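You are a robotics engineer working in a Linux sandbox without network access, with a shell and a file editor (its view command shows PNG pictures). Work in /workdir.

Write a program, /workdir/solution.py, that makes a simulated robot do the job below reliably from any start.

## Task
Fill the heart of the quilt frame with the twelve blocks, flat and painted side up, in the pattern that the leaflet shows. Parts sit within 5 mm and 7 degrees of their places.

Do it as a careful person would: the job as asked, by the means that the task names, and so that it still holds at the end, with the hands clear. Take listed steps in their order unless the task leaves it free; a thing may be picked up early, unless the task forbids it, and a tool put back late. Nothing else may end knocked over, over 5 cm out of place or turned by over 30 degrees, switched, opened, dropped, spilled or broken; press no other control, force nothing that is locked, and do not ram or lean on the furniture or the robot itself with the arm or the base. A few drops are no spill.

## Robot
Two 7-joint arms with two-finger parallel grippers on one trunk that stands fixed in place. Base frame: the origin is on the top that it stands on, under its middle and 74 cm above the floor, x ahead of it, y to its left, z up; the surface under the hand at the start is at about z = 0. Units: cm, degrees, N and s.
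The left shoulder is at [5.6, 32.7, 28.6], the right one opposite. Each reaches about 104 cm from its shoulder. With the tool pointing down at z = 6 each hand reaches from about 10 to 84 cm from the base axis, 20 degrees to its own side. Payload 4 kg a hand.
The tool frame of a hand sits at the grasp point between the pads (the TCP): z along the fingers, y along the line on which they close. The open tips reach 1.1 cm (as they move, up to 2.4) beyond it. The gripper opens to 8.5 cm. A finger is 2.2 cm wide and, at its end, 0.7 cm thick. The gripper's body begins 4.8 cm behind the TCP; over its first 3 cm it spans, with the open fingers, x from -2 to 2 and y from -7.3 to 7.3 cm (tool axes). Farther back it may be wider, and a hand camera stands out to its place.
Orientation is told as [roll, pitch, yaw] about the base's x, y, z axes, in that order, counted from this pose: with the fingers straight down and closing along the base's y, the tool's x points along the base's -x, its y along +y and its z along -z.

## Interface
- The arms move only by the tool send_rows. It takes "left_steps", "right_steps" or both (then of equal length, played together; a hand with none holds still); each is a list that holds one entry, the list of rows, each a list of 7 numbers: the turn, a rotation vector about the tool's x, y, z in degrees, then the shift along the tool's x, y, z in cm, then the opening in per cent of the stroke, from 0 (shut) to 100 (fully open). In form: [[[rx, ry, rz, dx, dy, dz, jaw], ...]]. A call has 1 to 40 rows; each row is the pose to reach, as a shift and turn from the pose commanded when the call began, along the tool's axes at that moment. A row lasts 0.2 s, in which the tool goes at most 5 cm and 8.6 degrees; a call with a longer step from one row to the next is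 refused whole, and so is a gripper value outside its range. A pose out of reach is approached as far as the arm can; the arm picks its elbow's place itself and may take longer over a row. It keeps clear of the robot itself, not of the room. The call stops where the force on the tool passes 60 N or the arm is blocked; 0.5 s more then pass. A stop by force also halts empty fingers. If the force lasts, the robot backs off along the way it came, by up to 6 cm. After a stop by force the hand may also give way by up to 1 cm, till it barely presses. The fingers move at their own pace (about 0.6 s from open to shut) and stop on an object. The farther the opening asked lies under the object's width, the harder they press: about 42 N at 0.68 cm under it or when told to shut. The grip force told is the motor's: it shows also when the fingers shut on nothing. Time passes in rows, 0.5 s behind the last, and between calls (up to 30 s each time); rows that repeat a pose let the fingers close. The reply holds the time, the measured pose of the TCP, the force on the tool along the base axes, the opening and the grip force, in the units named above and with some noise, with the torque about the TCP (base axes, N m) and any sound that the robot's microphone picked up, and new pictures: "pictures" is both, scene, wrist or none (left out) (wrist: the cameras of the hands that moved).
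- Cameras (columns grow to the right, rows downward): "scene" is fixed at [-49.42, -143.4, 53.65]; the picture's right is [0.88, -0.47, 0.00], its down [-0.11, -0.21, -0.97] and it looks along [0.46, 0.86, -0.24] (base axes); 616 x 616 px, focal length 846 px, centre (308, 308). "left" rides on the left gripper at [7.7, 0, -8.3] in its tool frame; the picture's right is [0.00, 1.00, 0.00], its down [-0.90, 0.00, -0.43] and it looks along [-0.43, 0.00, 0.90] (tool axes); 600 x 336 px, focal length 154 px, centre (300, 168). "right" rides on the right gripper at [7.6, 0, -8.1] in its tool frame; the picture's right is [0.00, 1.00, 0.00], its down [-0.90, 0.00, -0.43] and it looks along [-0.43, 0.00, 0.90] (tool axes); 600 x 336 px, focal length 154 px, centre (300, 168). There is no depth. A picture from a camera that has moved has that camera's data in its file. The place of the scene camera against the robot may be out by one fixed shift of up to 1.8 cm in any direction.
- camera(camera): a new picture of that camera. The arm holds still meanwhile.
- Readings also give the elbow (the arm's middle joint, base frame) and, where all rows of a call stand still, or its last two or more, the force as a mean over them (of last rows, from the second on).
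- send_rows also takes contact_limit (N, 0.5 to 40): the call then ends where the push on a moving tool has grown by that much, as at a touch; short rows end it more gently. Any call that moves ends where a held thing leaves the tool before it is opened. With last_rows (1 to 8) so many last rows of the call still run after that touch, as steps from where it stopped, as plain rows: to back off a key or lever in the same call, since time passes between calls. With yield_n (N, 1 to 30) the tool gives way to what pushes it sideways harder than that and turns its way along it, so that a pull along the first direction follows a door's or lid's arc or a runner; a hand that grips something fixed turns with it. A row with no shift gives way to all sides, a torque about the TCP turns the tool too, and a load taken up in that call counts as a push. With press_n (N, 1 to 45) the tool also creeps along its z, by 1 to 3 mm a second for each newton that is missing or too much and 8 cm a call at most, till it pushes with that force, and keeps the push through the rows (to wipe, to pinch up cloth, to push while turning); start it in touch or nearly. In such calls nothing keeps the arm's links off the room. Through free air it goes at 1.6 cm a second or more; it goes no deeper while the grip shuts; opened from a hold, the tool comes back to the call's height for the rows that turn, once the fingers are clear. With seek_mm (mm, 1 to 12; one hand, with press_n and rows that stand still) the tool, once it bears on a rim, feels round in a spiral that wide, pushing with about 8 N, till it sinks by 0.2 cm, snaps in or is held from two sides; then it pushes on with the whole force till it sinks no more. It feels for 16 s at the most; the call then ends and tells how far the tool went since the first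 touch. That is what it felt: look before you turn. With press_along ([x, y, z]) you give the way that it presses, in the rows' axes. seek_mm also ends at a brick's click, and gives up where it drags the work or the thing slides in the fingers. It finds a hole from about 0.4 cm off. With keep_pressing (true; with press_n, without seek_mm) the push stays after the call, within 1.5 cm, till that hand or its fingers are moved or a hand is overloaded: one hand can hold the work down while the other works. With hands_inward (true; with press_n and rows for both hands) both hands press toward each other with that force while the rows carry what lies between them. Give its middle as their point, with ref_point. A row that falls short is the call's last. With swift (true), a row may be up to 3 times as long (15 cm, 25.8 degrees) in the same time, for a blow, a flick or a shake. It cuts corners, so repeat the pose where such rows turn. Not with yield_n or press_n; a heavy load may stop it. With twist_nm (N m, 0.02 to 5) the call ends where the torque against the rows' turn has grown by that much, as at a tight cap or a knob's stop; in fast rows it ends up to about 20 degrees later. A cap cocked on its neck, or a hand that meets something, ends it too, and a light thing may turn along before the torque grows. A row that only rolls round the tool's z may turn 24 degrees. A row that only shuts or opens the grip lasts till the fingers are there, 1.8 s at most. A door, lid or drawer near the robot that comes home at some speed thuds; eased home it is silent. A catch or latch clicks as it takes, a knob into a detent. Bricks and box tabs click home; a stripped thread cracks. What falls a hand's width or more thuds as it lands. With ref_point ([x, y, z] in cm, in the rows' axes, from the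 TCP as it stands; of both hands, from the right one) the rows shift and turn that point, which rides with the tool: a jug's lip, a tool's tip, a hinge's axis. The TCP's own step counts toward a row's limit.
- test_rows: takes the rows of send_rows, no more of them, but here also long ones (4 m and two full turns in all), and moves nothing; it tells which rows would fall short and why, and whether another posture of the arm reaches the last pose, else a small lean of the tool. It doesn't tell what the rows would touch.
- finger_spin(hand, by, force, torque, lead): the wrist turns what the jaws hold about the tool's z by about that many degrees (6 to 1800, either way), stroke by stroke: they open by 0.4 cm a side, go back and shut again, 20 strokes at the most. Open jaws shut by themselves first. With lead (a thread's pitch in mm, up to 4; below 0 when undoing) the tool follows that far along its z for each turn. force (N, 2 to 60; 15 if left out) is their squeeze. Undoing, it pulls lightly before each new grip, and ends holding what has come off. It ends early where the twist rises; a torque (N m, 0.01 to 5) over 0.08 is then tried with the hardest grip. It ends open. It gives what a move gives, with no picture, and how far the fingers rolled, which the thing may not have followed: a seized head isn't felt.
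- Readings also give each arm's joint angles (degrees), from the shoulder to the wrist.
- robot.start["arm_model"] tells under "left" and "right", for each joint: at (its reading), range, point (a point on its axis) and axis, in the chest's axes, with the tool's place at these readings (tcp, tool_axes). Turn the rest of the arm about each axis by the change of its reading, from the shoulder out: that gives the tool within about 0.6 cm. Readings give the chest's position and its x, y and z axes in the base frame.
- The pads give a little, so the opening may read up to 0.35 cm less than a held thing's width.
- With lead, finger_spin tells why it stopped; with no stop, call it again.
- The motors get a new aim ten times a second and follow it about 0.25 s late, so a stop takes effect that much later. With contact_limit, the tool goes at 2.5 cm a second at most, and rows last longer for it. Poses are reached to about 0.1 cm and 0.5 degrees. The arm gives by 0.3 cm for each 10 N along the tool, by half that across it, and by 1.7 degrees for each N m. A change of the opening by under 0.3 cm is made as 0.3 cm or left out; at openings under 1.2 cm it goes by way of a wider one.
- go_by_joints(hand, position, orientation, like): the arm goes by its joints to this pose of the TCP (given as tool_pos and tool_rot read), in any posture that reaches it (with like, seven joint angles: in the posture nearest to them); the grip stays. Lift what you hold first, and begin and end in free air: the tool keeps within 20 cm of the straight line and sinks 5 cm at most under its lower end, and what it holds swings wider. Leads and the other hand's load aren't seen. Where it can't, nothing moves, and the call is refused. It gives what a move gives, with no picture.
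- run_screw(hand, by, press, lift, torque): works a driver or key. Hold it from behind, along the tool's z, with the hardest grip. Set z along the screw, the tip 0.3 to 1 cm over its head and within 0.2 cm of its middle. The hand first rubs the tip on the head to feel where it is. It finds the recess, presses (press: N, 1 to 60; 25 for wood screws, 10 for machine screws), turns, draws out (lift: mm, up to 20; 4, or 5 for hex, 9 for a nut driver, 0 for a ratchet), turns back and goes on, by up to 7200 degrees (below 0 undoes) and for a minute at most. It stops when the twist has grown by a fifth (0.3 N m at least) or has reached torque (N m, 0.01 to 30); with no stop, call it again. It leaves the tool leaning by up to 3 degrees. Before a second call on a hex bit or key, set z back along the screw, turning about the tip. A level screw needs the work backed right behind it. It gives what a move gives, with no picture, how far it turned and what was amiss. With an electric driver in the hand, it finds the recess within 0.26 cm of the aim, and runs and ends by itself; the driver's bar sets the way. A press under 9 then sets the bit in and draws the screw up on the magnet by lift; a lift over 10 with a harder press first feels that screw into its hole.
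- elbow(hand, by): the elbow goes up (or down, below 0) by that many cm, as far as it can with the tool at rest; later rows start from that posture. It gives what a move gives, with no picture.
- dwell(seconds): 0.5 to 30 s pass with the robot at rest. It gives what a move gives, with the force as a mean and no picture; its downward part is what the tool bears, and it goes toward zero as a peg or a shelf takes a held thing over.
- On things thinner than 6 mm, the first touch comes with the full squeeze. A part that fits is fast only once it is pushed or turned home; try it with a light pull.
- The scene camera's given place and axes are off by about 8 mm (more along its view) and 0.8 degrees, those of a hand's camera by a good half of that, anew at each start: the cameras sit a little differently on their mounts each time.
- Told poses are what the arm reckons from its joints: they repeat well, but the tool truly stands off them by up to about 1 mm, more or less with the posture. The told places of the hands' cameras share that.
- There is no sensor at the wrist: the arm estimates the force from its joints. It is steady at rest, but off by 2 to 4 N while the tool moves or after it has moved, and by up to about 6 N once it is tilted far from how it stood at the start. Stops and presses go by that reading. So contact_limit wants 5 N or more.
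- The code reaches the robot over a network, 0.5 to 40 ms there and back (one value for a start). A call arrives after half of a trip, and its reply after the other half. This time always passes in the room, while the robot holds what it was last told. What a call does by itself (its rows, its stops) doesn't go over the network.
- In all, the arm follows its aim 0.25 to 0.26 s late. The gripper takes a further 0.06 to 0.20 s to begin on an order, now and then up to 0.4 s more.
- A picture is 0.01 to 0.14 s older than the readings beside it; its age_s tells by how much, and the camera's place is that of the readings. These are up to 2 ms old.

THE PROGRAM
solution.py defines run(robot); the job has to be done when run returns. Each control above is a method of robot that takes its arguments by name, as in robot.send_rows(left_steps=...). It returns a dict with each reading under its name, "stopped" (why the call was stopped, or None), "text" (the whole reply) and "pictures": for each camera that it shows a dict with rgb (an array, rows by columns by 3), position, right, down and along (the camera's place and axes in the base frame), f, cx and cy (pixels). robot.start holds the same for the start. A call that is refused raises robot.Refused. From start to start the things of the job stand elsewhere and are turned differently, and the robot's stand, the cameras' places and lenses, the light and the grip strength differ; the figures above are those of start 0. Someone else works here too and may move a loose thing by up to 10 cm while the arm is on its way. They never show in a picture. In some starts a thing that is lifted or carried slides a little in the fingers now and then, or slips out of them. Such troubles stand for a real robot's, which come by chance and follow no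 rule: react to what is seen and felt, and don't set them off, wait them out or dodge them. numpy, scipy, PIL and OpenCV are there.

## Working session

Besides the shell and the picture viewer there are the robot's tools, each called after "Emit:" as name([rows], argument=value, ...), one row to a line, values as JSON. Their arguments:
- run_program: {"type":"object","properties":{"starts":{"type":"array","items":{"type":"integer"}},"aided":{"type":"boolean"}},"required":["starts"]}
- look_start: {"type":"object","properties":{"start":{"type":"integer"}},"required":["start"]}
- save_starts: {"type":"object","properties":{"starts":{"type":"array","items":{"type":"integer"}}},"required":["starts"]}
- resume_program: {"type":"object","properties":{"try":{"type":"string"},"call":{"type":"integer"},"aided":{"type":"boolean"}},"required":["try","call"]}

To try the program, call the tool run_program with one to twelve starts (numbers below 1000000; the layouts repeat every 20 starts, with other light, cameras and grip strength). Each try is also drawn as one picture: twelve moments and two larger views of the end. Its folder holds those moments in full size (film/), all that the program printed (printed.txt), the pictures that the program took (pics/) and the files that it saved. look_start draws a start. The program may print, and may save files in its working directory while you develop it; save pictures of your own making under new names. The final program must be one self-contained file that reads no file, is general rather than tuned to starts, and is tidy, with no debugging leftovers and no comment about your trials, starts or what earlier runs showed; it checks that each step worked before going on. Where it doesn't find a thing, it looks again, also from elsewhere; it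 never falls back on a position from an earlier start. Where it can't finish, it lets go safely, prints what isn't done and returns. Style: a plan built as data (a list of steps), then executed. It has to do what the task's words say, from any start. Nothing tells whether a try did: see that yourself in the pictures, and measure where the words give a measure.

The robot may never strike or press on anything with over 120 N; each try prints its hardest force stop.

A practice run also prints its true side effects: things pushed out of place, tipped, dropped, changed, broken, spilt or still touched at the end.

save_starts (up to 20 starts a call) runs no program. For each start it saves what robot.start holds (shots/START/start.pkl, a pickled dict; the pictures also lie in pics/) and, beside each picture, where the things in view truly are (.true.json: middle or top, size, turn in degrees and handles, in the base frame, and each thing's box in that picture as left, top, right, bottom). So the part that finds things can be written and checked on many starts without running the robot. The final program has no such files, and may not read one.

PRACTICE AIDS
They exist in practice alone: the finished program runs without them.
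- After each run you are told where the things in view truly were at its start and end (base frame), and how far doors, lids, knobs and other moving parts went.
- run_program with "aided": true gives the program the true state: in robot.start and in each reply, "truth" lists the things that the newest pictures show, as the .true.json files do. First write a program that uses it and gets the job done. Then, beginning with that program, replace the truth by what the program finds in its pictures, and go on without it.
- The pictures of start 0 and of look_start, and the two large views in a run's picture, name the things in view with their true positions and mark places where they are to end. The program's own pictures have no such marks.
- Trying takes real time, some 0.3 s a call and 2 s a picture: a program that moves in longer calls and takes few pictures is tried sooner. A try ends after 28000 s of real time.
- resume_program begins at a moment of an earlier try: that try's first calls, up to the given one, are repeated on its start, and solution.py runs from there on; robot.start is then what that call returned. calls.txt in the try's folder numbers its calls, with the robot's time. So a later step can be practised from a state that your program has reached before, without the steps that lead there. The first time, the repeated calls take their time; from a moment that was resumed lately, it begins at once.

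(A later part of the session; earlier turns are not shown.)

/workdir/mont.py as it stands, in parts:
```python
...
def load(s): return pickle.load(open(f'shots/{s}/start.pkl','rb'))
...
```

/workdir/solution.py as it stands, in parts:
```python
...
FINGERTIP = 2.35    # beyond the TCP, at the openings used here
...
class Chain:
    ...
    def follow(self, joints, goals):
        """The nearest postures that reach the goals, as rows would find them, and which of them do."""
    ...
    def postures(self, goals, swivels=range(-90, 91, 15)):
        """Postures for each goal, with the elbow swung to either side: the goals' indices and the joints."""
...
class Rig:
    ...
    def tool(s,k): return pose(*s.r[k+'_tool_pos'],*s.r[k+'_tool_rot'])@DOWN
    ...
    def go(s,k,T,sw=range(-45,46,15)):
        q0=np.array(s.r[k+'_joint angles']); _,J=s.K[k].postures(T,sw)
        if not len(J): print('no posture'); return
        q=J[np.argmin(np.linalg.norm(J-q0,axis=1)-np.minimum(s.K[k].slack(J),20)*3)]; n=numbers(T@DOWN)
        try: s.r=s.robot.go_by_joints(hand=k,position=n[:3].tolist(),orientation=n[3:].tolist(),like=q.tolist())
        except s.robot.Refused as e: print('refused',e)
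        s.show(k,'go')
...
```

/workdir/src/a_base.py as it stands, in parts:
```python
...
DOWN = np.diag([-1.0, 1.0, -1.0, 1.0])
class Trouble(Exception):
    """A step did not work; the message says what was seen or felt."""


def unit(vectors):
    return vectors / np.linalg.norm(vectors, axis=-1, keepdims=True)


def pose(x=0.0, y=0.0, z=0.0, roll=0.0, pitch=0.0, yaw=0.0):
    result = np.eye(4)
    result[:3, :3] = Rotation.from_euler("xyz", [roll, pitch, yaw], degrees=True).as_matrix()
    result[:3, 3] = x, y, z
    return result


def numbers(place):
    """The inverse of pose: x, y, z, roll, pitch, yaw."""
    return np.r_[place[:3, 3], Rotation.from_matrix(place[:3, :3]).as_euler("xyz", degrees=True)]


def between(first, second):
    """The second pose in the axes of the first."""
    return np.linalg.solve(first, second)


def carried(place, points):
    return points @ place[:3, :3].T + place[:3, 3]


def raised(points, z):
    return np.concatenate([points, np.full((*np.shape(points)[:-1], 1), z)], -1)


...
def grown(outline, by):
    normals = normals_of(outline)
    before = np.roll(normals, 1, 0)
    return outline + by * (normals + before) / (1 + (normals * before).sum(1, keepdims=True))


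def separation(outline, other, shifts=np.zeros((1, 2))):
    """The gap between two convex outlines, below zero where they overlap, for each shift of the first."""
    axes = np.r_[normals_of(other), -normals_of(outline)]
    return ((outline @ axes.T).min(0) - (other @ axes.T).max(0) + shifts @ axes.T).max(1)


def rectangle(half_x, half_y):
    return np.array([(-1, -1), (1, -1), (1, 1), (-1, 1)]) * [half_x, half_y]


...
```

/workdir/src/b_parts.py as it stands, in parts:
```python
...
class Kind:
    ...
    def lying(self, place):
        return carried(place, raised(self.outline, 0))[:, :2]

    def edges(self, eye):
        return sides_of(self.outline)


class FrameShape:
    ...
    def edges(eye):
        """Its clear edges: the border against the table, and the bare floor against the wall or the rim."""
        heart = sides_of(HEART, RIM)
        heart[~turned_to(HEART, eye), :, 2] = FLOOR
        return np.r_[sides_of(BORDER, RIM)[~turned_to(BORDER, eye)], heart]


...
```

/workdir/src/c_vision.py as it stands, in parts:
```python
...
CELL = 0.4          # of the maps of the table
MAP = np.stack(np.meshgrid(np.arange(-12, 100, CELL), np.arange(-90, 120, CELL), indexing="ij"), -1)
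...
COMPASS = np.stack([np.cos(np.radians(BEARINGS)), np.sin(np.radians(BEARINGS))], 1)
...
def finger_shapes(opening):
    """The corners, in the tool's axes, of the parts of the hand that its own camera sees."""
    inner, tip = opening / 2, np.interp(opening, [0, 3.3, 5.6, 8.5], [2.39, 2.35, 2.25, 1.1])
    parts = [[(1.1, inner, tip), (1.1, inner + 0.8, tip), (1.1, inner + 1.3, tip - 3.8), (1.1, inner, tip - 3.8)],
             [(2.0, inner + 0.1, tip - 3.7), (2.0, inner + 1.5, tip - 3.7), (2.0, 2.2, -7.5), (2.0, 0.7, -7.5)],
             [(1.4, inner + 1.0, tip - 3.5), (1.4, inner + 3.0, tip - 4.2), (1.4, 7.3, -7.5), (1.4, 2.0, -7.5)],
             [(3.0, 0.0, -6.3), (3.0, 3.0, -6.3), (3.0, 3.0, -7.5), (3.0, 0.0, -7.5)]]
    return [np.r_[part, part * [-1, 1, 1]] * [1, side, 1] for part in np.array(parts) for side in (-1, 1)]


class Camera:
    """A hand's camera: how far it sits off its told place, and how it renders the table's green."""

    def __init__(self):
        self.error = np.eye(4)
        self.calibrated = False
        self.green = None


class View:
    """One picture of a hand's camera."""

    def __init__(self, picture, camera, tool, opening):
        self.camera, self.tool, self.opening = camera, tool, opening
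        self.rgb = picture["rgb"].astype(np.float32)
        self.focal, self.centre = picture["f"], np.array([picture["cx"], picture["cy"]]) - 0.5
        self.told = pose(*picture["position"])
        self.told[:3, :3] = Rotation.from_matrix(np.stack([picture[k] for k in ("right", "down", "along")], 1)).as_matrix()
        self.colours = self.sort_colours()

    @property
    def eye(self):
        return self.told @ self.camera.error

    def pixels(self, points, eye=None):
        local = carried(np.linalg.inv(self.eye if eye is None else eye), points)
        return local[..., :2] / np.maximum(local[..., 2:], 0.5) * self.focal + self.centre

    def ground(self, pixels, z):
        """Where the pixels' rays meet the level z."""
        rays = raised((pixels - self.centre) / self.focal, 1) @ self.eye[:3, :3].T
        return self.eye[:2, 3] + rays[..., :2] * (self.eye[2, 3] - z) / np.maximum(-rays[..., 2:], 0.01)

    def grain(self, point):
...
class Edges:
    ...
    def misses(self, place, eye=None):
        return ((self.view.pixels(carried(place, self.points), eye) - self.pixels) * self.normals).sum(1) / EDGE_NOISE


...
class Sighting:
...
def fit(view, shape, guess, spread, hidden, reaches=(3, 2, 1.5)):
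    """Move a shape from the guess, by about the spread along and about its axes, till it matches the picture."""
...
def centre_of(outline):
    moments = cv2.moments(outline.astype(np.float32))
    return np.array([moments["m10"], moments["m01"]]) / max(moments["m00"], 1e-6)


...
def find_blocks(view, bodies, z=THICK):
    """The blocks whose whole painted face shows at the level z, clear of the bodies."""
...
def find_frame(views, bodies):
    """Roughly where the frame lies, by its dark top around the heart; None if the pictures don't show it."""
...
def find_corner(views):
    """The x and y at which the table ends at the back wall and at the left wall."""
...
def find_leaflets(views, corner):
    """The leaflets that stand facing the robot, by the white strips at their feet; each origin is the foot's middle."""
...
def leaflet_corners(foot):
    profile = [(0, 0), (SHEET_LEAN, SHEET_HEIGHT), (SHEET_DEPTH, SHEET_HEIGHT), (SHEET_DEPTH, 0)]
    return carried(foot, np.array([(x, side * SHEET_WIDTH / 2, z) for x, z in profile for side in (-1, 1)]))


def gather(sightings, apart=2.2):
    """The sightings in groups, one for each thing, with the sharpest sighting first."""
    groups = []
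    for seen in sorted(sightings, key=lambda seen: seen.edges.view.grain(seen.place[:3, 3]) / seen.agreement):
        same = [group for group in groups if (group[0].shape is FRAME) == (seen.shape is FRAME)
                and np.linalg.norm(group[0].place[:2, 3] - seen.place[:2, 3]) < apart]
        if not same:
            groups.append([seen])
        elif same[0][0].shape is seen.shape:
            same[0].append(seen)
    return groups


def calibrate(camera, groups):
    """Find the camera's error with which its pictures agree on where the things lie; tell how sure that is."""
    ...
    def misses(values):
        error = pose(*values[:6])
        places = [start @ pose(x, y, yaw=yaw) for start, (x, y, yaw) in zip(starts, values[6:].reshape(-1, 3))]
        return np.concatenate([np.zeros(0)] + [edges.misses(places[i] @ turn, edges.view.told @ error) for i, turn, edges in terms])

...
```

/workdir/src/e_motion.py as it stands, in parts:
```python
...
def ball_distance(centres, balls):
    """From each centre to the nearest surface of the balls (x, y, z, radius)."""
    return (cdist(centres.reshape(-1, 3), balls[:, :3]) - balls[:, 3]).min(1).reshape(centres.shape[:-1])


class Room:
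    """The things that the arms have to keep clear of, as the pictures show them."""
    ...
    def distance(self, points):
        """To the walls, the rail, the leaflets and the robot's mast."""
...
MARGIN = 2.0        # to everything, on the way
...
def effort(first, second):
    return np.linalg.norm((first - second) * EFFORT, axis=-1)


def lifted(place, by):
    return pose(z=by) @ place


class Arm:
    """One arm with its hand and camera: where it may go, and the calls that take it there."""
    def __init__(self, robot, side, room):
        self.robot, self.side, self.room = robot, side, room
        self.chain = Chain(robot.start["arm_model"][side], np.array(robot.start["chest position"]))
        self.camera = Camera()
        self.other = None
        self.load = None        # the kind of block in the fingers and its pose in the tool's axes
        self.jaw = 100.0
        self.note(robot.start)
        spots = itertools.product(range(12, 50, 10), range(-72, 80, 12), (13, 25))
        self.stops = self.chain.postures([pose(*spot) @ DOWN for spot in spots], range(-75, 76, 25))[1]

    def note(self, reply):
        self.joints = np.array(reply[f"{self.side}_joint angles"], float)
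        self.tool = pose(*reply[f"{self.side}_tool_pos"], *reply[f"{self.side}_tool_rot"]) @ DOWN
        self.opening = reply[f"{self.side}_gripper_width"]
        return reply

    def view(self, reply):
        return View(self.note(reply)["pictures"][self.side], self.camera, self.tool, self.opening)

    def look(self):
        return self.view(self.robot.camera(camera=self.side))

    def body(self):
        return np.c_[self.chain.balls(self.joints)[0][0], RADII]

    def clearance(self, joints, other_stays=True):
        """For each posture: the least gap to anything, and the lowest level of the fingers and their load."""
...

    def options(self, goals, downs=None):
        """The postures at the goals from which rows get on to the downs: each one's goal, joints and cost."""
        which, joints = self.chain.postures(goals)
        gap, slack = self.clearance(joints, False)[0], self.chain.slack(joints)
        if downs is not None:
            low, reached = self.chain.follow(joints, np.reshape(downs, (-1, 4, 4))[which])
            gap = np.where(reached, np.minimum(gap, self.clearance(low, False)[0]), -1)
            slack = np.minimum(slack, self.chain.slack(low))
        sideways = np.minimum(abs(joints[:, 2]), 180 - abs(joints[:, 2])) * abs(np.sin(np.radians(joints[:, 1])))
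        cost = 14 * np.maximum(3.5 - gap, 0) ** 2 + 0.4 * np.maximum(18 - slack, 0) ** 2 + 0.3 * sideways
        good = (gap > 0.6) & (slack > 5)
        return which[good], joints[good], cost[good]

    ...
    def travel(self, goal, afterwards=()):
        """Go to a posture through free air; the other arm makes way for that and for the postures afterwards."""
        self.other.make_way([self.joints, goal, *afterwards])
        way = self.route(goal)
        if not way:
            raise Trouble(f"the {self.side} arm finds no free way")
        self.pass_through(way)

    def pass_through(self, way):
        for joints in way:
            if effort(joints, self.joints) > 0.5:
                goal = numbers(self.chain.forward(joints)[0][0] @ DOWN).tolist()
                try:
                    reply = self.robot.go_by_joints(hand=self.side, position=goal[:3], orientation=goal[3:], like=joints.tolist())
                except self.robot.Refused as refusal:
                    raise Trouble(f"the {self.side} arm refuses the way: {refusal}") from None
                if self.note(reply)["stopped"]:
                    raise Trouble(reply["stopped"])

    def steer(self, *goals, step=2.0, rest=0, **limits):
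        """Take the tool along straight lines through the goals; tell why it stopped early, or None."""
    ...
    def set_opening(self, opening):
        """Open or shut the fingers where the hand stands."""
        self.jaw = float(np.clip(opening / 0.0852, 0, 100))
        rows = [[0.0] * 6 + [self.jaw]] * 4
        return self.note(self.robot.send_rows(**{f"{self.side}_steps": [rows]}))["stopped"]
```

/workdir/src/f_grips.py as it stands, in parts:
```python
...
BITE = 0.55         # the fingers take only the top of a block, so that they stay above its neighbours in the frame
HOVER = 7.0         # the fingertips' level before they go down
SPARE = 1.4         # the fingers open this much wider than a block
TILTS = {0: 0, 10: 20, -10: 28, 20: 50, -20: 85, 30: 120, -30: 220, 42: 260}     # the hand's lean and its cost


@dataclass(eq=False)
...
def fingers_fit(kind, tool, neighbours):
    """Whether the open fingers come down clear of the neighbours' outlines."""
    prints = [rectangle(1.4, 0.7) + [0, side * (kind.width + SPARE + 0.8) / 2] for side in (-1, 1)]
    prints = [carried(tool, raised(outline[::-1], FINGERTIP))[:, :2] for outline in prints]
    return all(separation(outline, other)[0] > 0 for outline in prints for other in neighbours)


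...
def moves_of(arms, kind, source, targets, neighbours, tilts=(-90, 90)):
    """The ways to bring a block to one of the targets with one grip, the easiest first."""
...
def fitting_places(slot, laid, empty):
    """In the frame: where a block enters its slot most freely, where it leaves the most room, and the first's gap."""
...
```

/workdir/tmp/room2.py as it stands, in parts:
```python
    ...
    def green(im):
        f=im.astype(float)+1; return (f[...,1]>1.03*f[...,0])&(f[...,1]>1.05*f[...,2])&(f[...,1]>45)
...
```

```bash
cd /workdir && python3 - <<'E'
s=open('src/e_motion.py').read()
s=s.replace('''    def view(self, reply):
        return View(self.note(reply)["pictures"][self.side], self.camera, self.tool, self.opening)

    def look(self):
        return self.view(self.robot.camera(camera=self.side))
''','''    def look(self):
        view = View(self.robot.camera(camera=self.side)["pictures"][self.side], self.camera, self.opening)
        self.tool = view.tool
        return view
''')
s=s.replace('''        self.camera = Camera()
''','').replace('''        self.note(robot.start)
''','''        self.note(robot.start)
        self.camera = Camera(between(self.tool, told_place(robot.start["pictures"][side])))
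        self.first_view = View(robot.start["pictures"][side], self.camera, self.opening)
''')
s=s.replace('''    def options(self, goals, downs=None):
        """The postures at the goals from which rows get on to the downs: each one's goal, joints and cost."""
        which, joints = self.chain.postures(goals)
        gap, slack = self.clearance(joints, False)[0], self.chain.slack(joints)
        if downs is not None:
            low, reached = self.chain.follow(joints, np.reshape(downs, (-1, 4, 4))[which])
            gap = np.where(reached, np.minimum(gap, self.clearance(low, False)[0]), -1)
            slack = np.minimum(slack, self.chain.slack(low))
''','''    def options(self, goals, *onward):
        """The postures at the goals from which rows get on to the onward poses: each one's goal, joints and cost."""
        which, joints = self.chain.postures(goals)
        gap, slack, later = self.clearance(joints, False)[0], self.chain.slack(joints), joints
        for poses in onward:
            later, reached = self.chain.follow(later, np.reshape(poses, (-1, 4, 4))[which])
            gap = np.where(reached, np.minimum(gap, self.clearance(later, False)[0]), -1)
            slack = np.minimum(slack, self.chain.slack(later))
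''')
open('src/e_motion.py','w').write(s)
s=open('src/c_vision.py').read()
s=s.replace('''class Camera:
    """A hand's camera: how far it sits off its told place, and how it renders the table's green."""

    def __init__(self):
        self.error = np.eye(4)
''','''def told_place(picture):
    place = pose(*picture["position"])
    place[:3, :3] = Rotation.from_matrix(np.stack([picture[axis] for axis in ("right", "down", "along")], 1)).as_matrix()
    return place


class Camera:
    """A hand's camera: its told place on the tool, how far it sits off that, and how it renders the table's green."""

    def __init__(self, mount):
        self.mount, self.error = mount, np.eye(4)
''')
s=s.replace('''    def __init__(self, picture, camera, tool, opening):
        self.camera, self.tool, self.opening = camera, tool, opening
''','''    def __init__(self, picture, camera, opening):
        self.camera, self.opening = camera, opening
''').replace('''        self.told = pose(*picture["position"])
        self.told[:3, :3] = Rotation.from_matrix(np.stack([picture[k] for k in ("right", "down", "along")], 1)).as_matrix()
''','''        self.told = told_place(picture)
        self.tool = self.told @ np.linalg.inv(camera.mount)
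''')
open('src/c_vision.py','w').write(s)
E
cat > src/g_job.py <<'E'


# ---------------------------------------------------------------- the job

TRIES = 8
SQUEEZE = 1.0       # the fingers are told to shut this far under a block's width


def level(place, z):
    """The same x, y and yaw, lying flat at the level z."""
    x, y, _, _, _, yaw = numbers(place)
    return pose(x, y, z, yaw=yaw)


def apart(first, second):
    return np.linalg.norm(first[:2, 3] - second[:2, 3])


class Job:
    """What is known of the table, and the steps of the work."""

    def __init__(self, robot):
        self.room = Room()
        left, right = self.arms = [Arm(robot, side, self.room) for side in ("left", "right")]
        left.other, right.other = right, left
        self.survey = [arm.first_view for arm in self.arms]
        self.loose = []         # sightings of the blocks on the table
        self.laid = {}          # for each filled slot, its block's place in the frame
        self.bare = np.zeros(MAP.shape[:2], bool)       # where the table was last seen bare

    # -------- looking

    def size_up_room(self):
        """Find the walls, the leaflets and the frame in the survey's pictures."""
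        views = [view for view in self.survey if view.camera.calibrated or not all(arm.camera.calibrated for arm in self.arms)]
        self.room.corner = find_corner(views)
        self.room.leaflets = find_leaflets(views, self.room.corner)
        if self.room.frame is None:
            self.room.frame = find_frame(views, self.room.bodies())
        if all(arm.camera.calibrated for arm in self.arms):
            self.room.doubt = 0.2
            for view in views:
                self.take_in(view)
        trace("room", self.room.corner, [numbers(l)[[0, 1, 5]] for l in self.room.leaflets], None if self.room.frame is None else numbers(self.room.frame)[[0, 1, 5]], len(self.loose))

    def look_at(self, spot, height, arms, unlike=()):
        """Take a picture from above a spot, with the hand turned away from the yaws in unlike; give the arm and the view."""
        ways = [(yaw, ahead, aside) for yaw in range(0, 360, 45) for ahead in (-10, -2, 6, 14) for aside in (-16, -8, 0, 8, 16)
                if all(abs((yaw - other + 180) % 360 - 180) > 70 for other in unlike)]
        goals = [pose(*spot, height, yaw=yaw) @ pose(ahead, aside) @ DOWN for yaw, ahead, aside in ways]
        askew = np.array([0.8 * (ahead - 4) ** 2 + 0.4 * aside ** 2 for _, ahead, aside in ways])
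        choices = []
        for arm in arms:
            which, joints, costs = arm.options(goals)
            choices += zip(costs + askew[which] + 0.4 * effort(joints, arm.joints), itertools.repeat(arm), joints)
        for _, arm, joints in sorted(choices, key=lambda choice: choice[0])[:60:10]:
            try:
                arm.travel(joints)
                return arm, arm.look()
            except NoWay:
                continue
        raise NoWay("no hand gets over that spot")

    def calibrate_camera(self, arm):
        """Look at the same things from three sides, and work out how the hand's camera sits on its mount."""
        base = arm.chain.shoulder[:2]
        middle = np.array([35.0, 0.0]) if self.room.frame is None else self.room.frame[:2, 3]
        spot = base + unit(middle - base) * np.clip(np.linalg.norm(middle - base) - 8, 32, 52)
        views = []
        for height in (21, 14, 14, 18, 14):
            unlike = [numbers(view.tool @ DOWN)[5] for view in views[-2:]]
            views.append(self.look_at(spot, height, [arm], unlike)[1])
            self.survey.append(views[-1])
            self.size_up_room()
            if len(views) >= 3 and all([self.refine_camera(arm, views) for _ in range(3)][1:]):
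                return
        raise Trouble(f"the {arm.side} camera's pictures don't agree")

    def refine_camera(self, arm, views):
        sightings = [seen for view in views for seen in find_blocks(view, self.room.bodies())]
        for view in views if self.room.frame is not None else []:
            if apart(view.eye, self.room.frame) < 35:
                seen = fit(view, FRAME, self.room.frame, (1, 1, 1, 1, 1, 3), view.hidden(self.room.bodies()[1:]), (9, 6, 3, 1.5))
                if seen.agreement > 0.7 and seen.edges.sought > 60:
                    seen.place = level(seen.place, 0)
                    sightings.append(seen)
        groups = gather(sightings, 2.2 if arm.camera.calibrated else 3.5)
        doubt = calibrate(arm.camera, groups)
        arm.camera.calibrated = doubt.max() < 0.15
        for group in groups:
            if group[0].shape is FRAME:
                self.room.frame = group[0].place
        trace("calibrated", arm.side, numbers(arm.camera.error), doubt, [(g[0].shape is FRAME, len(g)) for g in groups if g[0].shape is FRAME], len(groups))
        return arm.camera.calibrated

    def hiding(self, view):
        """The convex things in and around the frame and in the hands that stand higher than its rim."""
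        bodies = [leaflet_corners(foot) for foot in self.room.leaflets]
        bodies += [carried(self.room.frame @ place, slot.kind.corners) for slot, place in self.laid.items()]
        return bodies + self.loads()

    def loads(self):
        return [carried(arm.tool @ arm.load[1], arm.load[0].corners) for arm in self.arms if arm.load]

    def take_in(self, view):
        """Bring the list of loose blocks and the map of the bare table up to date."""
        bodies = self.room.bodies() + self.loads()
        chart = view.chart("table", 0, bodies)
        self.bare |= chart > 0.5
        hidden = view.hidden(bodies)

        def gone(block):
            column, row = np.round(view.pixels(block.place[:3, 3])).astype(int)
            patch = np.s_[max(row - 1, 0):max(row + 2, 0), max(column - 1, 0):max(column + 2, 0)]
            return view.grain(block.place[:3, 3]) < 0.3 and (view.colours["table"][patch] & ~hidden[patch]).sum() > 7

        self.loose = [block for block in self.loose if not gone(block)]
        for seen in find_blocks(view, bodies):
            known = [block for block in self.loose if apart(block.place, seen.place) < 2.2]
            if all(seen.grain < 1.3 * block.grain or apart(block.place, seen.place) > 1 for block in known):
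                self.loose = [block for block in self.loose if block not in known] + [seen]

    def work_area(self):
        """The cells of the map where blocks may lie."""
        beyond = MAP - self.room.corner
        area = (beyond[..., 0] > -80) & (beyond[..., 1] > -105) & (beyond.max(-1) < 0)
        return area & (self.room.distance(raised(MAP, 1.0)) > 0) & (self.room.height(raised(MAP, 3.0)) > 0)

    def find(self, kind):
        """The loose blocks of that kind; if none is known, look wherever the table hasn't been seen bare."""
        passed = np.zeros(MAP.shape[:2], bool)
        for count in range(24):
            blocks = [block for block in self.loose if block.shape is kind]
            if blocks:
                return blocks
            if count == 10:
                self.bare[:], passed[:] = False, False
            unknown = self.work_area() & ~self.bare & ~passed
            spot = MAP.reshape(-1, 2)[np.argmax(cv2.GaussianBlur(unknown.astype(np.float32), (0, 0), 5 / CELL) * unknown)]
            passed |= np.linalg.norm(MAP - spot, axis=-1) < 11
            trace("search", kind.name, spot)
            try:
                self.take_in(self.look_at(spot, 17 + count % 3 * 2, self.arms)[1])
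            except NoWay:
                continue
        raise Trouble(f"no {kind.name} block is to be seen")

    def sight_frame(self, view):
        """The frame's pose as this picture has it, which takes out what the arm is off by in this posture."""
        for reaches in ((3, 2, 1.5), (9, 6, 3, 1.5)):
            seen = fit(view, FRAME, self.room.frame, (0.5, 0.5, 0.1, 0.1, 0.1, 2), view.hidden(self.hiding(view)), reaches)
            trace("frame", numbers(between(self.room.frame, seen.place)), "doubt", seen.doubt, "agree %.2f" % seen.agreement, seen.edges.sought)
            if seen.agreement > 0.65 and seen.doubt[:2].max() < 0.05:
                self.room.frame = level(seen.place, 0)
                return seen.place
        return None

    def find_frame_again(self):
        """Look for the frame from higher up, around where it last was."""
        near = np.array([35.0, 0.0]) if self.room.frame is None else self.room.frame[:2, 3]
        views = []
        for shift in ((0, 0), (0, 12), (0, -12), (-10, 0), (0, 35), (0, -35)):
            try:
                views.append(self.look_at(near + shift, 20, self.arms)[1])
            except NoWay:
                continue
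            frame = find_frame(views, [leaflet_corners(foot) for foot in self.room.leaflets] + self.loads())
            if frame is not None:
                self.room.frame = frame
                if self.sight_frame(views[-1]) is not None:
                    return
        raise Trouble("the frame is not to be seen")

    def measure_laid(self, view, frame):
        """Measure the blocks in the frame; give the slots whose blocks show lying flat."""
        hidden, flat = view.hidden(self.loads()), []
        for slot, place in self.laid.items():
            seen = fit(view, slot.kind, frame @ place, (0.15, 0.15, 0.02, 0.05, 0.05, 2), hidden, (2.5, 1.5))
            if seen.agreement > 0.7 and seen.doubt[:2].max() < 0.04 and seen.grain < 0.16:
                new = level(between(frame, seen.place), FLOOR + THICK)
                trace("   laid", slot.name, (numbers(new) - numbers(slot.place))[[0, 1]], "yaw %.1f" % numbers(between(slot.place, new))[5], "change", (numbers(new) - numbers(place))[[0, 1, 5]], "agree %.2f" % seen.agreement, seen.edges.sought)
                self.laid[slot] = new
                flat.append(slot)
        return flat

    # -------- choosing

    def neighbours(self, block):
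        outlines = [other.shape.lying(other.place) for other in self.loose if other is not block]
        return outlines + [carried(self.room.frame, raised(grown(BORDER, 0.3), 0))[:, :2]]

    def targets(self, slot):
        return [self.room.frame @ slot.place @ turn for turn in slot.kind.turns]

    def free_spots(self, radius, near, count=10):
        """Spots of bare table in the open, where both arms get to if possible, the handiest first."""
        free = (self.bare & self.work_area()).astype(np.uint8)
        for block in self.loose:
            free &= np.linalg.norm(MAP - block.place[:2, 3], axis=-1) > abs(block.shape.outline).max()
        width = cv2.distanceTransform(free, cv2.DIST_L2, 5) * CELL
        costs = 0.3 * np.linalg.norm(MAP - near, axis=-1) + 4 * np.maximum(14 - self.room.distance(raised(MAP, 12.0)), 0)
        for arm in self.arms:
            costs += np.maximum(abs(np.linalg.norm(MAP - arm.chain.shoulder[:2], axis=-1) - 48) - 16, 0)
        costs = np.where(width > radius, costs + np.maximum(radius + 3 - width, 0), np.inf)
        spots = []
        while len(spots) < count and np.isfinite(costs.min()):
            spots.append(MAP.reshape(-1, 2)[np.argmin(costs)])
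            costs[np.linalg.norm(MAP - spots[-1], axis=-1) < 8] = np.inf
        return spots

    def staging_move(self, block, slot):
        """A move to a free spot on the table, from which the block can be taken to its slot more easily."""
        kind, best = block.shape, None
        for spot in self.free_spots(abs(kind.outline).max() + 1.5, block.place[:2, 3], 4):
            targets = [pose(*spot, THICK, yaw=yaw) for yaw in range(0, 360, 45)]
            for move in moves_of(self.arms, kind, block.place, targets, self.neighbours(block))[:3]:
                onward = moves_of(self.arms, kind, move.target, self.targets(slot), self.neighbours(block), LAYING_TILTS)
                if onward and (best is None or move.cost + onward[0].cost < best[0]):
                    best = move.cost + onward[0].cost, move, onward[0]
        return best

    # -------- handling

    def draw_out(self, block):
        """Draw a block that the fingers can't get around into the open, with their tips on its face."""
        kind, neighbours = block.shape, self.neighbours(block)
        middle, outline = carried(block.place, raised(centre_of(kind.outline), 0)), kind.lying(block.place)
        columns = np.concatenate([arm.chain.column for arm in self.arms])

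        def openness(points):
            return np.minimum(self.room.distance(points), ball_distance(points, columns))

        pulls = []
        for way, length in itertools.product(COMPASS[::5], (4, 7, 10)):
            steps = np.linspace(1, length, 6)[:, None] * way
            corners = raised(outline + steps[:, None], 1.0)
            if (min(separation(outline, other, steps).min() for other in neighbours) > 0.5 and corners[..., 0].min() > self.room.corner[0] - 78
                    and openness(corners).min() > min(openness(raised(outline, 1.0)).min(), 1)):
                end = middle + [*steps[-1], 9]
                spare = min(separation(outline, other, steps[-1:])[0] for other in neighbours)
                pulls.append((min(openness(end[None])[0], 14) + 2 * min(spare, 2.5) - 0.2 * length, steps[-1]))
        leans = [pose(*middle, pitch=tilt, yaw=yaw) @ pose(-1.1 * np.sign(tilt), 0, 2.39) @ DOWN
                 for yaw in range(0, 360, 20) for tilt in (0, 12, -12, 25, -25, 40)]
        for _, pull in sorted(pulls, key=lambda pull: -pull[0])[:8]:
            choices = []
            for arm in self.arms:
                which, joints, costs = arm.options([lifted(lean, HOVER - THICK) for lean in leans], leans, [pose(*pull) @ lean for lean in leans])
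                costs = costs + 0.3 * effort(joints, arm.joints) + 400 * (1 + np.array(leans)[which, 2, 2])
                choices += zip(costs, itertools.repeat(arm), joints, which)
            if choices:
                _, arm, joints, which = min(choices, key=lambda choice: choice[0])
                break
        else:
            raise Trouble(f"no hand gets at the {kind.name} block")
        trace("draw", kind.name, middle, pull, arm.side, numbers(leans[which] @ DOWN))
        arm.set_opening(kind.width + SPARE)
        arm.travel(joints)
        now = self.look_again(arm, block)
        if now is None:
            return
        touch = pose(*(now.place[:2, 3] - block.place[:2, 3])) @ leans[which]
        arm.set_opening(0)
        arm.steer(lifted(touch, 0.4))
        stopped = arm.steer(lifted(touch, -0.3), step=0.1, contact_limit=5)
        trace("touch", arm.tool[2, 3] - touch[2, 3], stopped)
        stopped = arm.steer(pose(*pull) @ arm.tool, step=0.4, press_n=7, press_along=(-arm.tool[2, :3]).tolist())
        trace("drawn", (arm.tool - touch)[:3, 3], stopped)
        arm.steer(lifted(arm.tool, HOVER - THICK))
        arm.set_opening(kind.width + SPARE)
        self.loose.remove(now)
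        self.take_in(arm.look())

    def look_again(self, arm, block):
        """From over a block: its new sighting, or None if it is no longer there as it was."""
        view = arm.look()
        self.loose.remove(block)
        self.take_in(view)
        for seen in self.loose:
            if seen.shape is block.shape and seen.edges.view is view and apart(seen.place, block.place) < 1:
                seen.place = max((seen.place @ turn for turn in seen.shape.turns), key=lambda place: np.trace(between(place, block.place)))
                trace("block", block.shape.name, numbers(seen.place)[[0, 1, 5]], "off", numbers(between(block.place, seen.place))[[0, 1, 5]], "agree %.2f" % seen.agreement)
                if abs(numbers(between(block.place, seen.place))[5]) < 8:
                    return seen
        trace("NOT THERE", block.shape.name, block.place[:2, 3])
        return None

    def pick(self, block, move):
        """Take a block; tell whether it was where the move expected it."""
        arm, kind = move.arm, block.shape
        trace("pick", kind.name, arm.side, "tilt", move.grip.tilt, "cost %.0f" % move.cost, move.over_source.round(), move.over_target.round())
        arm.set_opening(kind.width + SPARE)
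        arm.travel(move.over_source, [move.over_target])
        block = self.look_again(arm, block)
        if block is None:
            return False
        low = move.grip.low(level(block.place, THICK))
        if not fingers_fit(kind, low, self.neighbours(block)):
            return False
        stopped = arm.steer(lifted(low, BITE + 0.6)) or arm.steer(low, step=0.3, contact_limit=8)
        if not stopped:
            self.settle(arm, low)
            arm.set_opening(kind.width - SQUEEZE)
        if stopped or abs(arm.opening - kind.width) > 0.3:
            width = arm.opening
            self.let_go(arm, kind)
            raise Trouble(stopped or f"the fingers shut to {width} cm on the {kind.name} block")
        self.loose.remove(block)
        arm.load = kind, between(arm.tool, level(block.place, THICK))
        trace("gripped", arm.opening, numbers(between(low, arm.tool)))
        arm.steer(lifted(arm.tool, HOVER + BITE - THICK), step=1.5)
        self.check_load(arm)
        return True

    @staticmethod
    def settle(arm, goal):
        """Take out what the tool is still off a goal by."""
        for _ in range(2):
            miss = abs(numbers(between(goal, arm.tool)))
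            if miss[:3].max() > 0.04 or miss[3:].max() > 0.25:
                arm.steer(goal)

    @staticmethod
    def check_load(arm):
        kind = arm.load[0]
        if abs(arm.opening - kind.width) > 0.4:
            arm.load = None
            raise Trouble(f"the {kind.name} block has left the fingers")

    @staticmethod
    def let_go(arm, kind):
        """Open the fingers a little and lift them clear."""
        arm.set_opening(kind.width + 0.6)
        arm.load = None
        tips = carried(arm.tool, np.array([0, 0, FINGERTIP]))
        arm.steer(lifted(arm.tool, max(HOVER + 0.3 - tips[2], 2)), step=1.0)

    def measure_load(self, arm, view):
        """Measure how the block sits in the fingers."""
        kind, held = arm.load
        seen = fit(view, kind, arm.tool @ held, (0.3, 0.1, 0.05, 0.2, 0.5, 1.5), view.hidden(margin=3))
        trace("load", numbers(between(arm.tool @ held, seen.place)), "doubt", seen.doubt, "agree %.2f" % seen.agreement, seen.edges.sought)
        if seen.agreement > 0.6:
            arm.load = kind, between(arm.tool, seen.place)

    def set_down(self, arm, target):
        """Put the block in the fingers on the table, under where the hand hovers."""
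        kind, held = arm.load
        low = target @ np.linalg.inv(held)
        if not arm.steer(lifted(low, 1.6)):
            arm.steer(lifted(low, 0.05), step=0.25, contact_limit=6)
        self.let_go(arm, kind)
        self.take_in(arm.look())

    def insert(self, arm, slot, target):
        """Lower the block in the fingers into its slot, ease it toward its neighbours and let it go."""
        kind = slot.kind
        turn = between(self.room.frame @ slot.place, target)
        for attempt in range(4):
            view = arm.look()
            frame = self.sight_frame(view)
            if frame is None:
                raise Trouble("the frame is not where it was")
            self.measure_load(arm, view)
            to_tool = turn @ np.linalg.inv(arm.load[1])
            laid = [other.kind.lying(place) for other, place in self.laid.items()]
            empty = [other.kind.lying(other.place) for other in SLOTS if other is not slot and other not in self.laid]
            entry, rest, gap = fitting_places(slot, laid, empty)
            bite = -carried(to_tool, raised(rectangle(1.1, 1), FINGERTIP))[:, 2].min()
            height = 0.04 if fingers_fit(kind, rest @ to_tool, laid) and fingers_fit(kind, entry @ to_tool, laid) else bite + 0.1
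            above, inside, home = (frame @ lifted(place, up) @ to_tool for place, up in ((entry, THICK + 0.25), (entry, height), (rest, height)))
            arm.steer(above, step=0.5)
            self.settle(arm, above)
            self.check_load(arm)
            miss = numbers(between(above, arm.tool))
            stopped = arm.steer(inside, step=0.15, contact_limit=6)
            trace("insert", slot.name, "gap %.2f bite %.2f height %.2f" % (gap, bite, height), "miss", miss, "then", numbers(between(inside, arm.tool)), stopped)
            self.check_load(arm)
            if not stopped:
                break
            arm.steer(lifted(above, 0.7), step=0.5)
        else:
            raise Trouble(f"the {slot.name} block meets something on its way in")
        arm.steer(home, step=0.1)
        left_at = level(between(frame, arm.tool @ np.linalg.inv(to_tool)), FLOOR + THICK)
        self.let_go(arm, kind)
        self.laid[slot] = left_at
        view = arm.look()
        frame = self.sight_frame(view)
        if frame is None or slot not in self.measure_laid(view, frame):
            trace("NOT VERIFIED", slot.name)

    def lay(self, slot):
        """Fetch a block for the slot and lay it in, by way of a better spot on the table where it has to be."""
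        for _ in range(TRIES):
            blocks = self.find(slot.kind)
            direct = [(move, block) for block in blocks
                      for move in moves_of(self.arms, slot.kind, block.place, self.targets(slot), self.neighbours(block), LAYING_TILTS)[:1]]
            move, block = min(direct, key=lambda pair: pair[0].cost, default=(None, blocks[0]))
            staging = self.staging_move(block, slot) if move is None or move.cost > 200 else None
            if staging and (move is None or staging[2].cost < move.cost - 80):
                move = staging[1]
                if self.pick(block, move):
                    move.arm.travel(move.over_target)
                    self.check_load(move.arm)
                    self.set_down(move.arm, move.target)
            elif move is None:
                self.draw_out(block)
            elif self.pick(block, move):
                move.arm.travel(move.over_target)
                self.check_load(move.arm)
                return self.insert(move.arm, slot, move.target)
        raise Trouble(f"the {slot.name} block is not in")

    def withdraw(self):
        """Lift the hands clear of the work."""
        for arm in self.arms:
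            if arm.tool[2, 3] < 15:
                higher, reached = arm.chain.follow(arm.joints, lifted(arm.tool, 8))
                if reached[0] and arm.clearance(higher)[0][0] > MARGIN:
                    arm.travel(higher[0])


def run(robot):
    job = Job(robot)
    left, right = job.arms
    plan = [("size up the room", job.size_up_room, ()),
            ("calibrate the right camera", job.calibrate_camera, (right,)),
            ("calibrate the left camera", job.calibrate_camera, (left,)),
            ("size up the room closely", job.size_up_room, ()),
            *[(f"lay the {slot.name} block", job.lay, (slot,)) for slot in SLOTS],
            ("lift the hands clear", job.withdraw, ())]
    for name, step, arguments in plan:
        try:
            step(*arguments)
        except Trouble as trouble:
            print(f"Not done: {name} ({trouble}).")
            return
E
python3 - <<'E'
import re
s=open('/workdir/src/a_base.py').read()
s=s.replace('''felt."""
''','''felt."""


class NoWay(Trouble):
    """An arm can't get there; nothing was touched."""
''',1)
open('/workdir/src/a_base.py','w').write(s)
s=open('/workdir/src/e_motion.py').read()
s=s.replace('raise Trouble(f"the {self.side} arm finds','raise NoWay(f"the {self.side} arm finds').replace('raise Trouble(f"the {self.side} arm refuses','raise NoWay(f"the {self.side} arm refuses')
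open('/workdir/src/e_motion.py','w').write(s)
s=open('/workdir/src/f_grips.py').read()
s=s.replace("its cost\n","its cost\nLAYING_TILTS = (-20, 30)\n",1)
open('/workdir/src/f_grips.py','w').write(s)
s=open('/workdir/src/c_vision.py').read()
s=s.replace('''    @property
    def agreement(self):''','''    @property
    def grain(self):
        return self.edges.view.grain(self.place[:3, 3])

    @property
    def agreement(self):''').replace("seen.edges.view.grain(seen.place[:3, 3]) / seen.agreement","seen.grain")
open('/workdir/src/c_vision.py','w').write(s)
E
cat > src/z_dev.py <<'E'


import pickle, time, traceback
np.set_printoptions(precision=2, suppress=True, linewidth=200)
_LOG, _T = [], []
def trace(*a):
    line = f"[{len(_LOG)}] " + " ".join(str(x) for x in a); _T.append(line)
    if globals().get("ECHO"): print(line)
class _Rec:
    def __init__(s, robot): s.r = robot; s.start = robot.start; s.Refused = robot.Refused
    def __getattr__(s, name):
        def call(**kw):
            try: rep = getattr(s.r, name)(**kw)
            except s.Refused as e:
                _LOG.append((name, kw, str(e))); trace("REFUSED", name, str(e)[:200]); raise
            keep = dict(rep); keep["pictures"] = {k: {**p, "rgb": cv2.imencode(".png", p["rgb"])[1]} for k, p in rep.get("pictures", {}).items()}
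            _LOG.append((name, kw, keep))
            if rep.get("stopped"): trace("STOPPED", name, rep["stopped"][:160])
            if name == "go_by_joints" and abs(np.array(rep[kw["hand"] + "_joint angles"]) - kw["like"]).max() > 4: trace("POSTURE OFF", np.array(rep[kw["hand"] + "_joint angles"]) - kw["like"])
            for line in rep.get("text", "").split("\n"):
                if any(w in line for w in ("sound", "thud", "short")): trace("TEXT", line[:160])
            return rep
        return call
_run = run
def run(robot):
    t0 = time.process_time()
    try: _run(_Rec(robot))
    except Exception: print(traceback.format_exc()[-700:])
    finally:
        pickle.dump((robot.start, _LOG), open("log.pkl", "wb")); open("trace.txt", "w").write("\n".join(_T) + "\n")
        print("cpu %.0f" % (time.process_time() - t0))
E
cat > build.sh <<'E'
#!/bin/bash
# dev build: with tracing; "final": without
cd /workdir
if [ "$1" = final ]; then cat src/[a-h]_*.py | grep -v '^ *trace(' > solution.py
else cat src/[a-h]_*.py src/z_dev.py > solution.py; fi
python3 -c "import ast;ast.parse(open('solution.py').read())"
E
chmod +x build.sh; ./build.sh
```

```text
(no output)
```

Emit:
run_program(starts=[3])

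```text
start 3: the program ran to its end; ended at 36 s after 11 calls; force stops 0; side effects: none; picture: runs/007_start3/film.png
truly, at the start (base frame, cm): quilt frame middle [34.8, 5.6, 1.8], turned -100.0 degrees; pink long wedge block middle [41.2, -18.1, 0.9], turned 75.0 degrees; pink long wedge block middle [40.7, 23.7, 0.9], turned 176.0 degrees; teal wide slant block middle [41.9, 40.6, 0.9], turned 22.0 degrees; teal wide slant block middle [27.1, -16.0, 0.9], turned 176.0 degrees; red short wedge block middle [49.7, -26.3, 0.9], turned -41.0 degrees; red short wedge block middle [26.2, 28.9, 0.9], turned -125.0 degrees; pink slim slant block middle [22.3, -30.6, 0.9], turned -16.0 degrees; pink slim slant block middle [39.7, 32.3, 0.9], turned -93.0 degrees; red square block middle [14.6, 21.2, 0.9], turned 47.0 degrees; white square block middle [39.7, -34.5, 0.9], turned 74.0 degrees; white square block middle [17.0, 42.7, 0.9], turned -111.0 degrees; red square block middle [21.2, -22.8, 0.9], turned -34.0 degrees; leaflet middle [61.7, 1.8, 13.3], turned -92.0 degrees
truly, at the end (base frame, cm): quilt frame middle [34.8, 5.6, 1.8], turned -100.0 degrees; pink long wedge block middle [41.2, -18.1, 0.9], turned 75.0 degrees; pink long wedge block middle [40.7, 23.7, 0.9], turned 176.0 degrees; teal wide slant block middle [41.9, 40.6, 0.9], turned 22.0 degrees; teal wide slant block middle [27.1, -16.0, 0.9], turned 176.0 degrees; red short wedge block middle [49.7, -26.3, 0.9], turned -41.0 degrees; red short wedge block middle [26.2, 28.9, 0.9], turned -125.0 degrees; pink slim slant block middle [22.3, -30.6, 0.9], turned -16.0 degrees; pink slim slant block middle [39.7, 32.3, 0.9], turned -93.0 degrees; red square block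 middle [14.6, 21.2, 0.9], turned 47.0 degrees; white square block middle [39.7, -34.5, 0.9], turned 74.0 degrees; white square block middle [17.0, 42.7, 0.9], turned -111.0 degrees; red square block middle [21.2, -22.8, 0.9], turned -34.0 degrees; leaflet middle [61.7, 1.8, 13.3], turned -92.0 degrees; brown arrow head middle [28.9, -46.3, 0.5], turned -15.0 degrees; white arrow feather middle [40.0, -45.1, 0.5], turned 8.0 degrees
Not done: calibrate the right camera (the right camera's pictures don't agree).
cpu 7
```

```bash
cd /workdir && cat runs/007_start3/trace.txt; cat > tmp/dbg.py <<'E'
import pickle,sys,glob
src=''.join(open(f).read() for f in sorted(glob.glob('/workdir/src/[a-h]_*.py')))+open('/workdir/src/z_dev.py').read()
exec(src)
class End(BaseException): pass
class Replay:
    class Refused(Exception): pass
    def __init__(s,run,until=10**9,strict=False):
        s.start,s.log=pickle.load(open(glob.glob(f'/workdir/runs/{int(run):03d}_*/log.pkl')[0],'rb')); s.i=0; s.until=until
    def reply(s,i):
        rep=dict(s.log[i][2]); rep['pictures']={k:{**p,'rgb':cv2.imdecode(p['rgb'],1)} for k,p in rep['pictures'].items()}; return rep
    def __getattr__(s,name):
        def call(**kw):
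            if s.i>=min(len(s.log),s.until): raise End
            n,k,rep=s.log[s.i]
            if n!=name: print('DIVERGED at',s.i,n,name); raise End
            s.i+=1; _LOG.append(0)
            if isinstance(rep,str): raise s.Refused(rep)
            return s.reply(s.i-1)
        return call
JOB=[]; _init=Job.__init__
def init(s,r): _init(s,r); JOB.append(s)
Job.__init__=init
def replay(run,until=10**9):
    _LOG.clear(); r=Replay(run,until)
    try: _run(r)
    except End: pass
    return JOB[-1],r
def draw(view,sightings=(),hidden=None,k=2,gain=1.2):
    im=cv2.convertScaleAbs(cv2.resize(view.rgb[:,:,::-1],None,fx=k,fy=k,interpolation=cv2.INTER_CUBIC),alpha=gain)
    if hidden is not None: cv2.drawContours(im,cv2.findContours(cv2.resize(hidden.astype(np.uint8),None,fx=k,fy=k,interpolation=0),cv2.RETR_LIST,cv2.CHAIN_APPROX_NONE)[0],-1,(255,128,0),1)
    for s in sightings:
        for p,m in zip(s.edges.pixels,s.edges.misses(s.place)): cv2.circle(im,tuple(np.round((p+.5)*k-.5).astype(int)),1,(0,255,0) if abs(m)<2 else (0,0,255),-1)
    return im
def grid(ims,n):
    ims=list(ims)+[np.zeros_like(ims[0])]*(-len(ims)%n); cv2.imwrite('/workdir/tmp/a.png',np.vstack([np.hstack(ims[i:i+n]) for i in range(0,len(ims),n)]))
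E
cat > tmp/t4.py <<'E'
exec(open('/workdir/tmp/dbg.py').read())
job,r=replay(7); ims=[]
for v in job.survey[2:6]:
    h=v.hidden(job.room.bodies()[1:]); s=fit(v,FRAME,job.room.frame,(1,1,1,1,1,3),h,(9,6,3,1.5)); print(s.agreement,s.edges.sought,numbers(s.place))
    ims.append(cv2.resize(draw(v,[s]+find_blocks(v,job.room.bodies()),h),None,fx=.75,fy=.75,interpolation=cv2.INTER_AREA))
grid(ims,2)
E
python3 tmp/t4.py
```

```text
[0] room [73.8 50.2] [array([52.4,  2.4, -2. ]), array([ 54. , -72.4,   0. ])] [  34.4    6.4 -100. ] 0
[3] room [73.8 50.2] [array([52.4,  2.4, -2. ]), array([ 54. , -72.8,   0. ])] [  34.4    6.4 -100. ] 0
[5] room [73.8 50.2] [array([52.4,  2. , -2. ]), array([ 54. , -72.8,   0. ])] [  34.4    6.4 -100. ] 0
[7] room [73.8 50.2] [array([52.4,  2. , -2. ]), array([ 54. , -72.8,   0. ])] [  34.4    6.4 -100. ] 0
[7] calibrated right [-0.52 -0.2   0.37 -0.47  0.05  0.24] [0.03 0.01 0.01 0.02 0.39 0.83] [(True, 3)] 8
[7] calibrated right [-0.53 -0.19  0.37 -0.45  0.08  0.19] [0.03 0.01 0.01 0.02 0.38 0.81] [(True, 3)] 9
[7] calibrated right [-0.53 -0.19  0.37 -0.45  0.08  0.18] [0.03 0.01 0.01 0.02 0.38 0.81] [(True, 3)] 9
[9] room [73.8 49.8] [array([52.4,  1.6, -2. ]), array([ 54. , -72.8,   0. ])] [ 34.87   5.62 -99.57] 0
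[9] calibrated right [-0.53 -0.19  0.37 -0.46  0.26 -0.2 ] [0.03 0.01 0.01 0.02 0.37 0.77] [(True, 4)] 10
[9] calibrated right [-0.53 -0.19  0.37 -0.46  0.29 -0.27] [0.03 0.01 0.01 0.02 0.37 0.77] [(True, 4)] 10
[9] calibrated right [-0.53 -0.19  0.37 -0.46  0.3  -0.29] [0.03 0.01 0.01 0.02 0.37 0.77] [(True, 4)] 9
[11] room [73.8 49.8] [array([52.8,  2.8, -2. ]), array([ 54.4, -72.4,   0. ])] [ 34.82   5.66 -99.06] 0
[11] calibrated right [-0.53 -0.19  0.37 -0.47  0.15  0.06] [0.02 0.01 0.01 0.02 0.34 0.72] [(True, 5)] 10
[11] calibrated right [-0.53 -0.19  0.37 -0.46  0.11  0.15] [0.02 0.01 0.01 0.02 0.34 0.72] [(True, 5)] 9
[11] calibrated right [-0.53 -0.19  0.37 -0.46  0.1   0.16] [0.02 0.01 0.01 0.02 0.34 0.72] [(True, 5)] 10
Not done: calibrate the right camera (the right camera's pictures don't agree).
1.0 266 [ 34.88   5.62  -0.02   0.25   0.08 -99.55]
1.0 343 [ 34.86   5.62   0.02  -0.09   0.11 -99.53]
1.0 321 [ 34.85   5.62   0.01   0.13  -0.04 -99.54]
1.0 287 [ 34.88   5.6   -0.03   0.09   0.1  -99.53]
```

View /workdir/tmp/a.png

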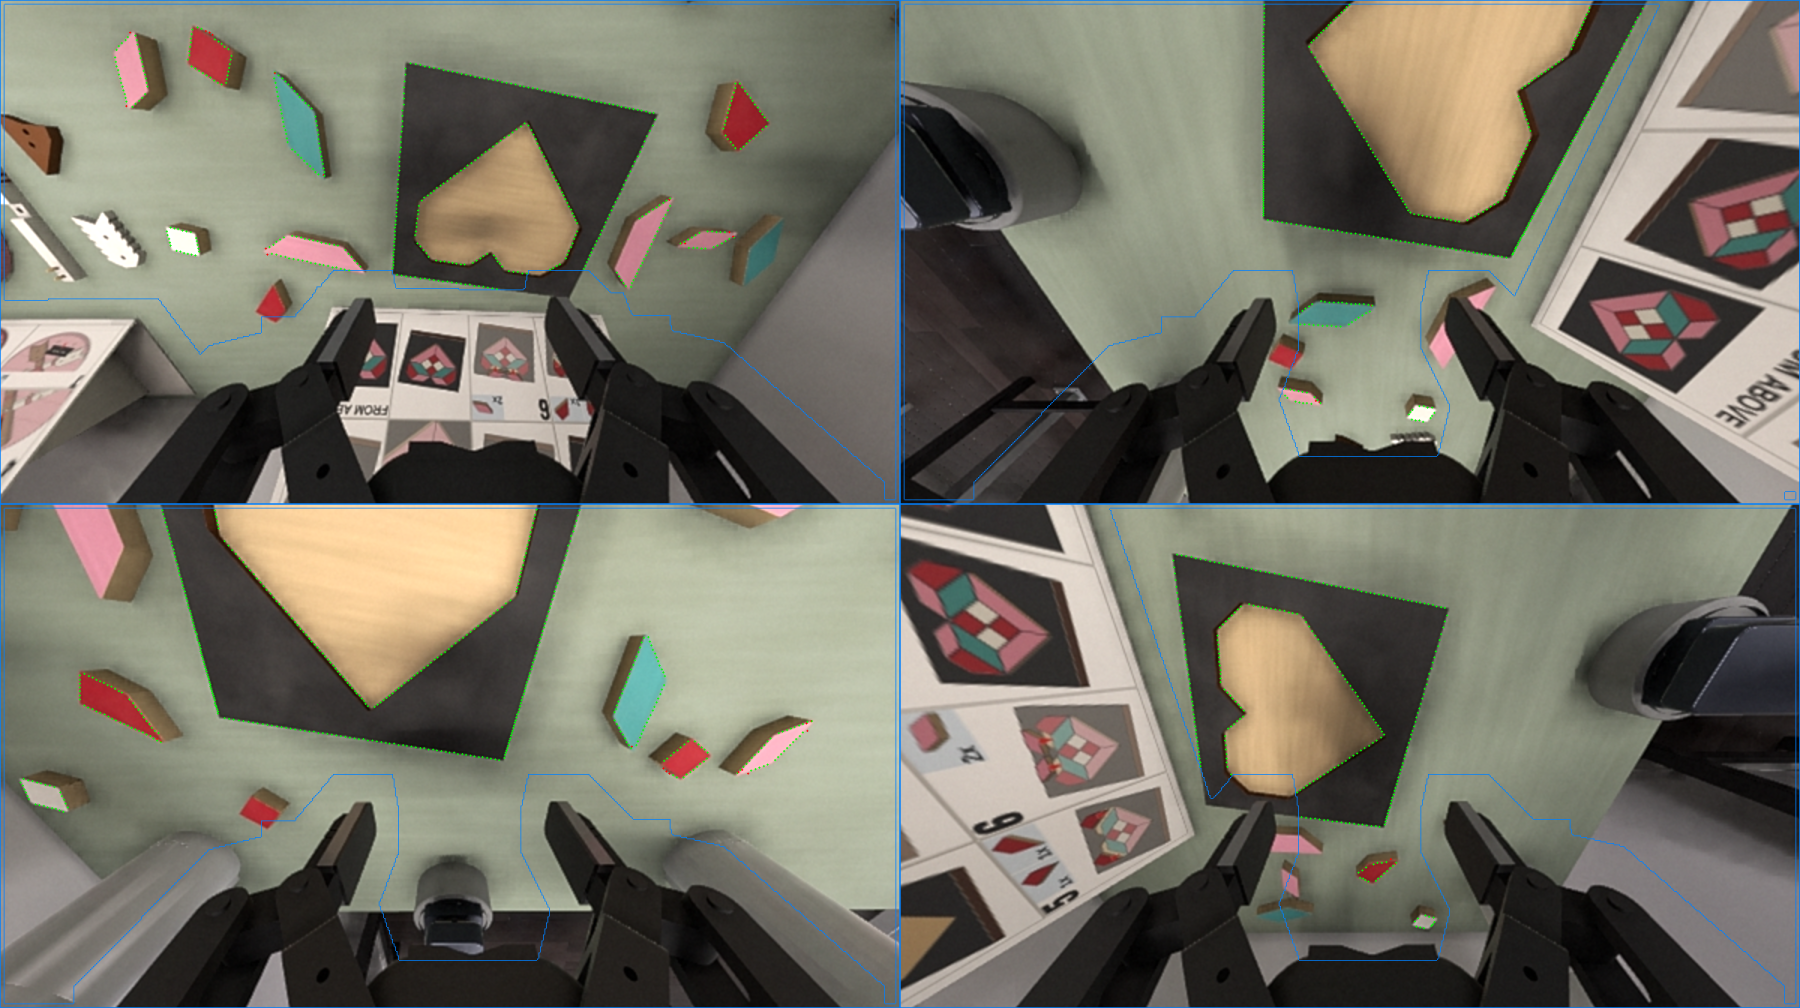

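```bash
cd /workdir && python3 - <<'E'
s=open('src/g_job.py').read()
s=s.replace('''        spot = base + unit(middle - base) * np.clip(np.linalg.norm(middle - base) - 8, 32, 52)
        views = []
        for height in (21, 14, 14, 18, 14):
''','''        outward = unit(middle - base)
        reach = np.clip(np.linalg.norm(middle - base) - 6, 36, 52)
        views = []
        for farther, aside, height in ((-10, 0, 21), (2, 11, 16), (2, -11, 16), (8, 0, 19), (-8, -12, 15), (-8, 12, 15)):
            spot = base + outward * (reach + farther) + outward[::-1] * [-aside, aside]
''')
s=s.replace('''            views.append(self.look_at(spot, height, [arm], unlike)[1])
''','''            try:
                views.append(self.look_at(spot, height, [arm], unlike)[1])
            except NoWay:
                continue
''')
open('src/g_job.py','w').write(s)
s=open('src/c_vision.py').read()
s=s.replace("[(3.0, 0.0, -6.3), (3.0, 3.0, -6.3), (3.0, 3.0, -7.5), (3.0, 0.0, -7.5)]","[(2.6, 0.0, -4.9), (2.6, 3.0, -4.9), (2.6, 3.0, -7.5), (2.6, 0.0, -7.5)]")
open('src/c_vision.py','w').write(s)
E
./build.sh
```

```text
(no output)
```

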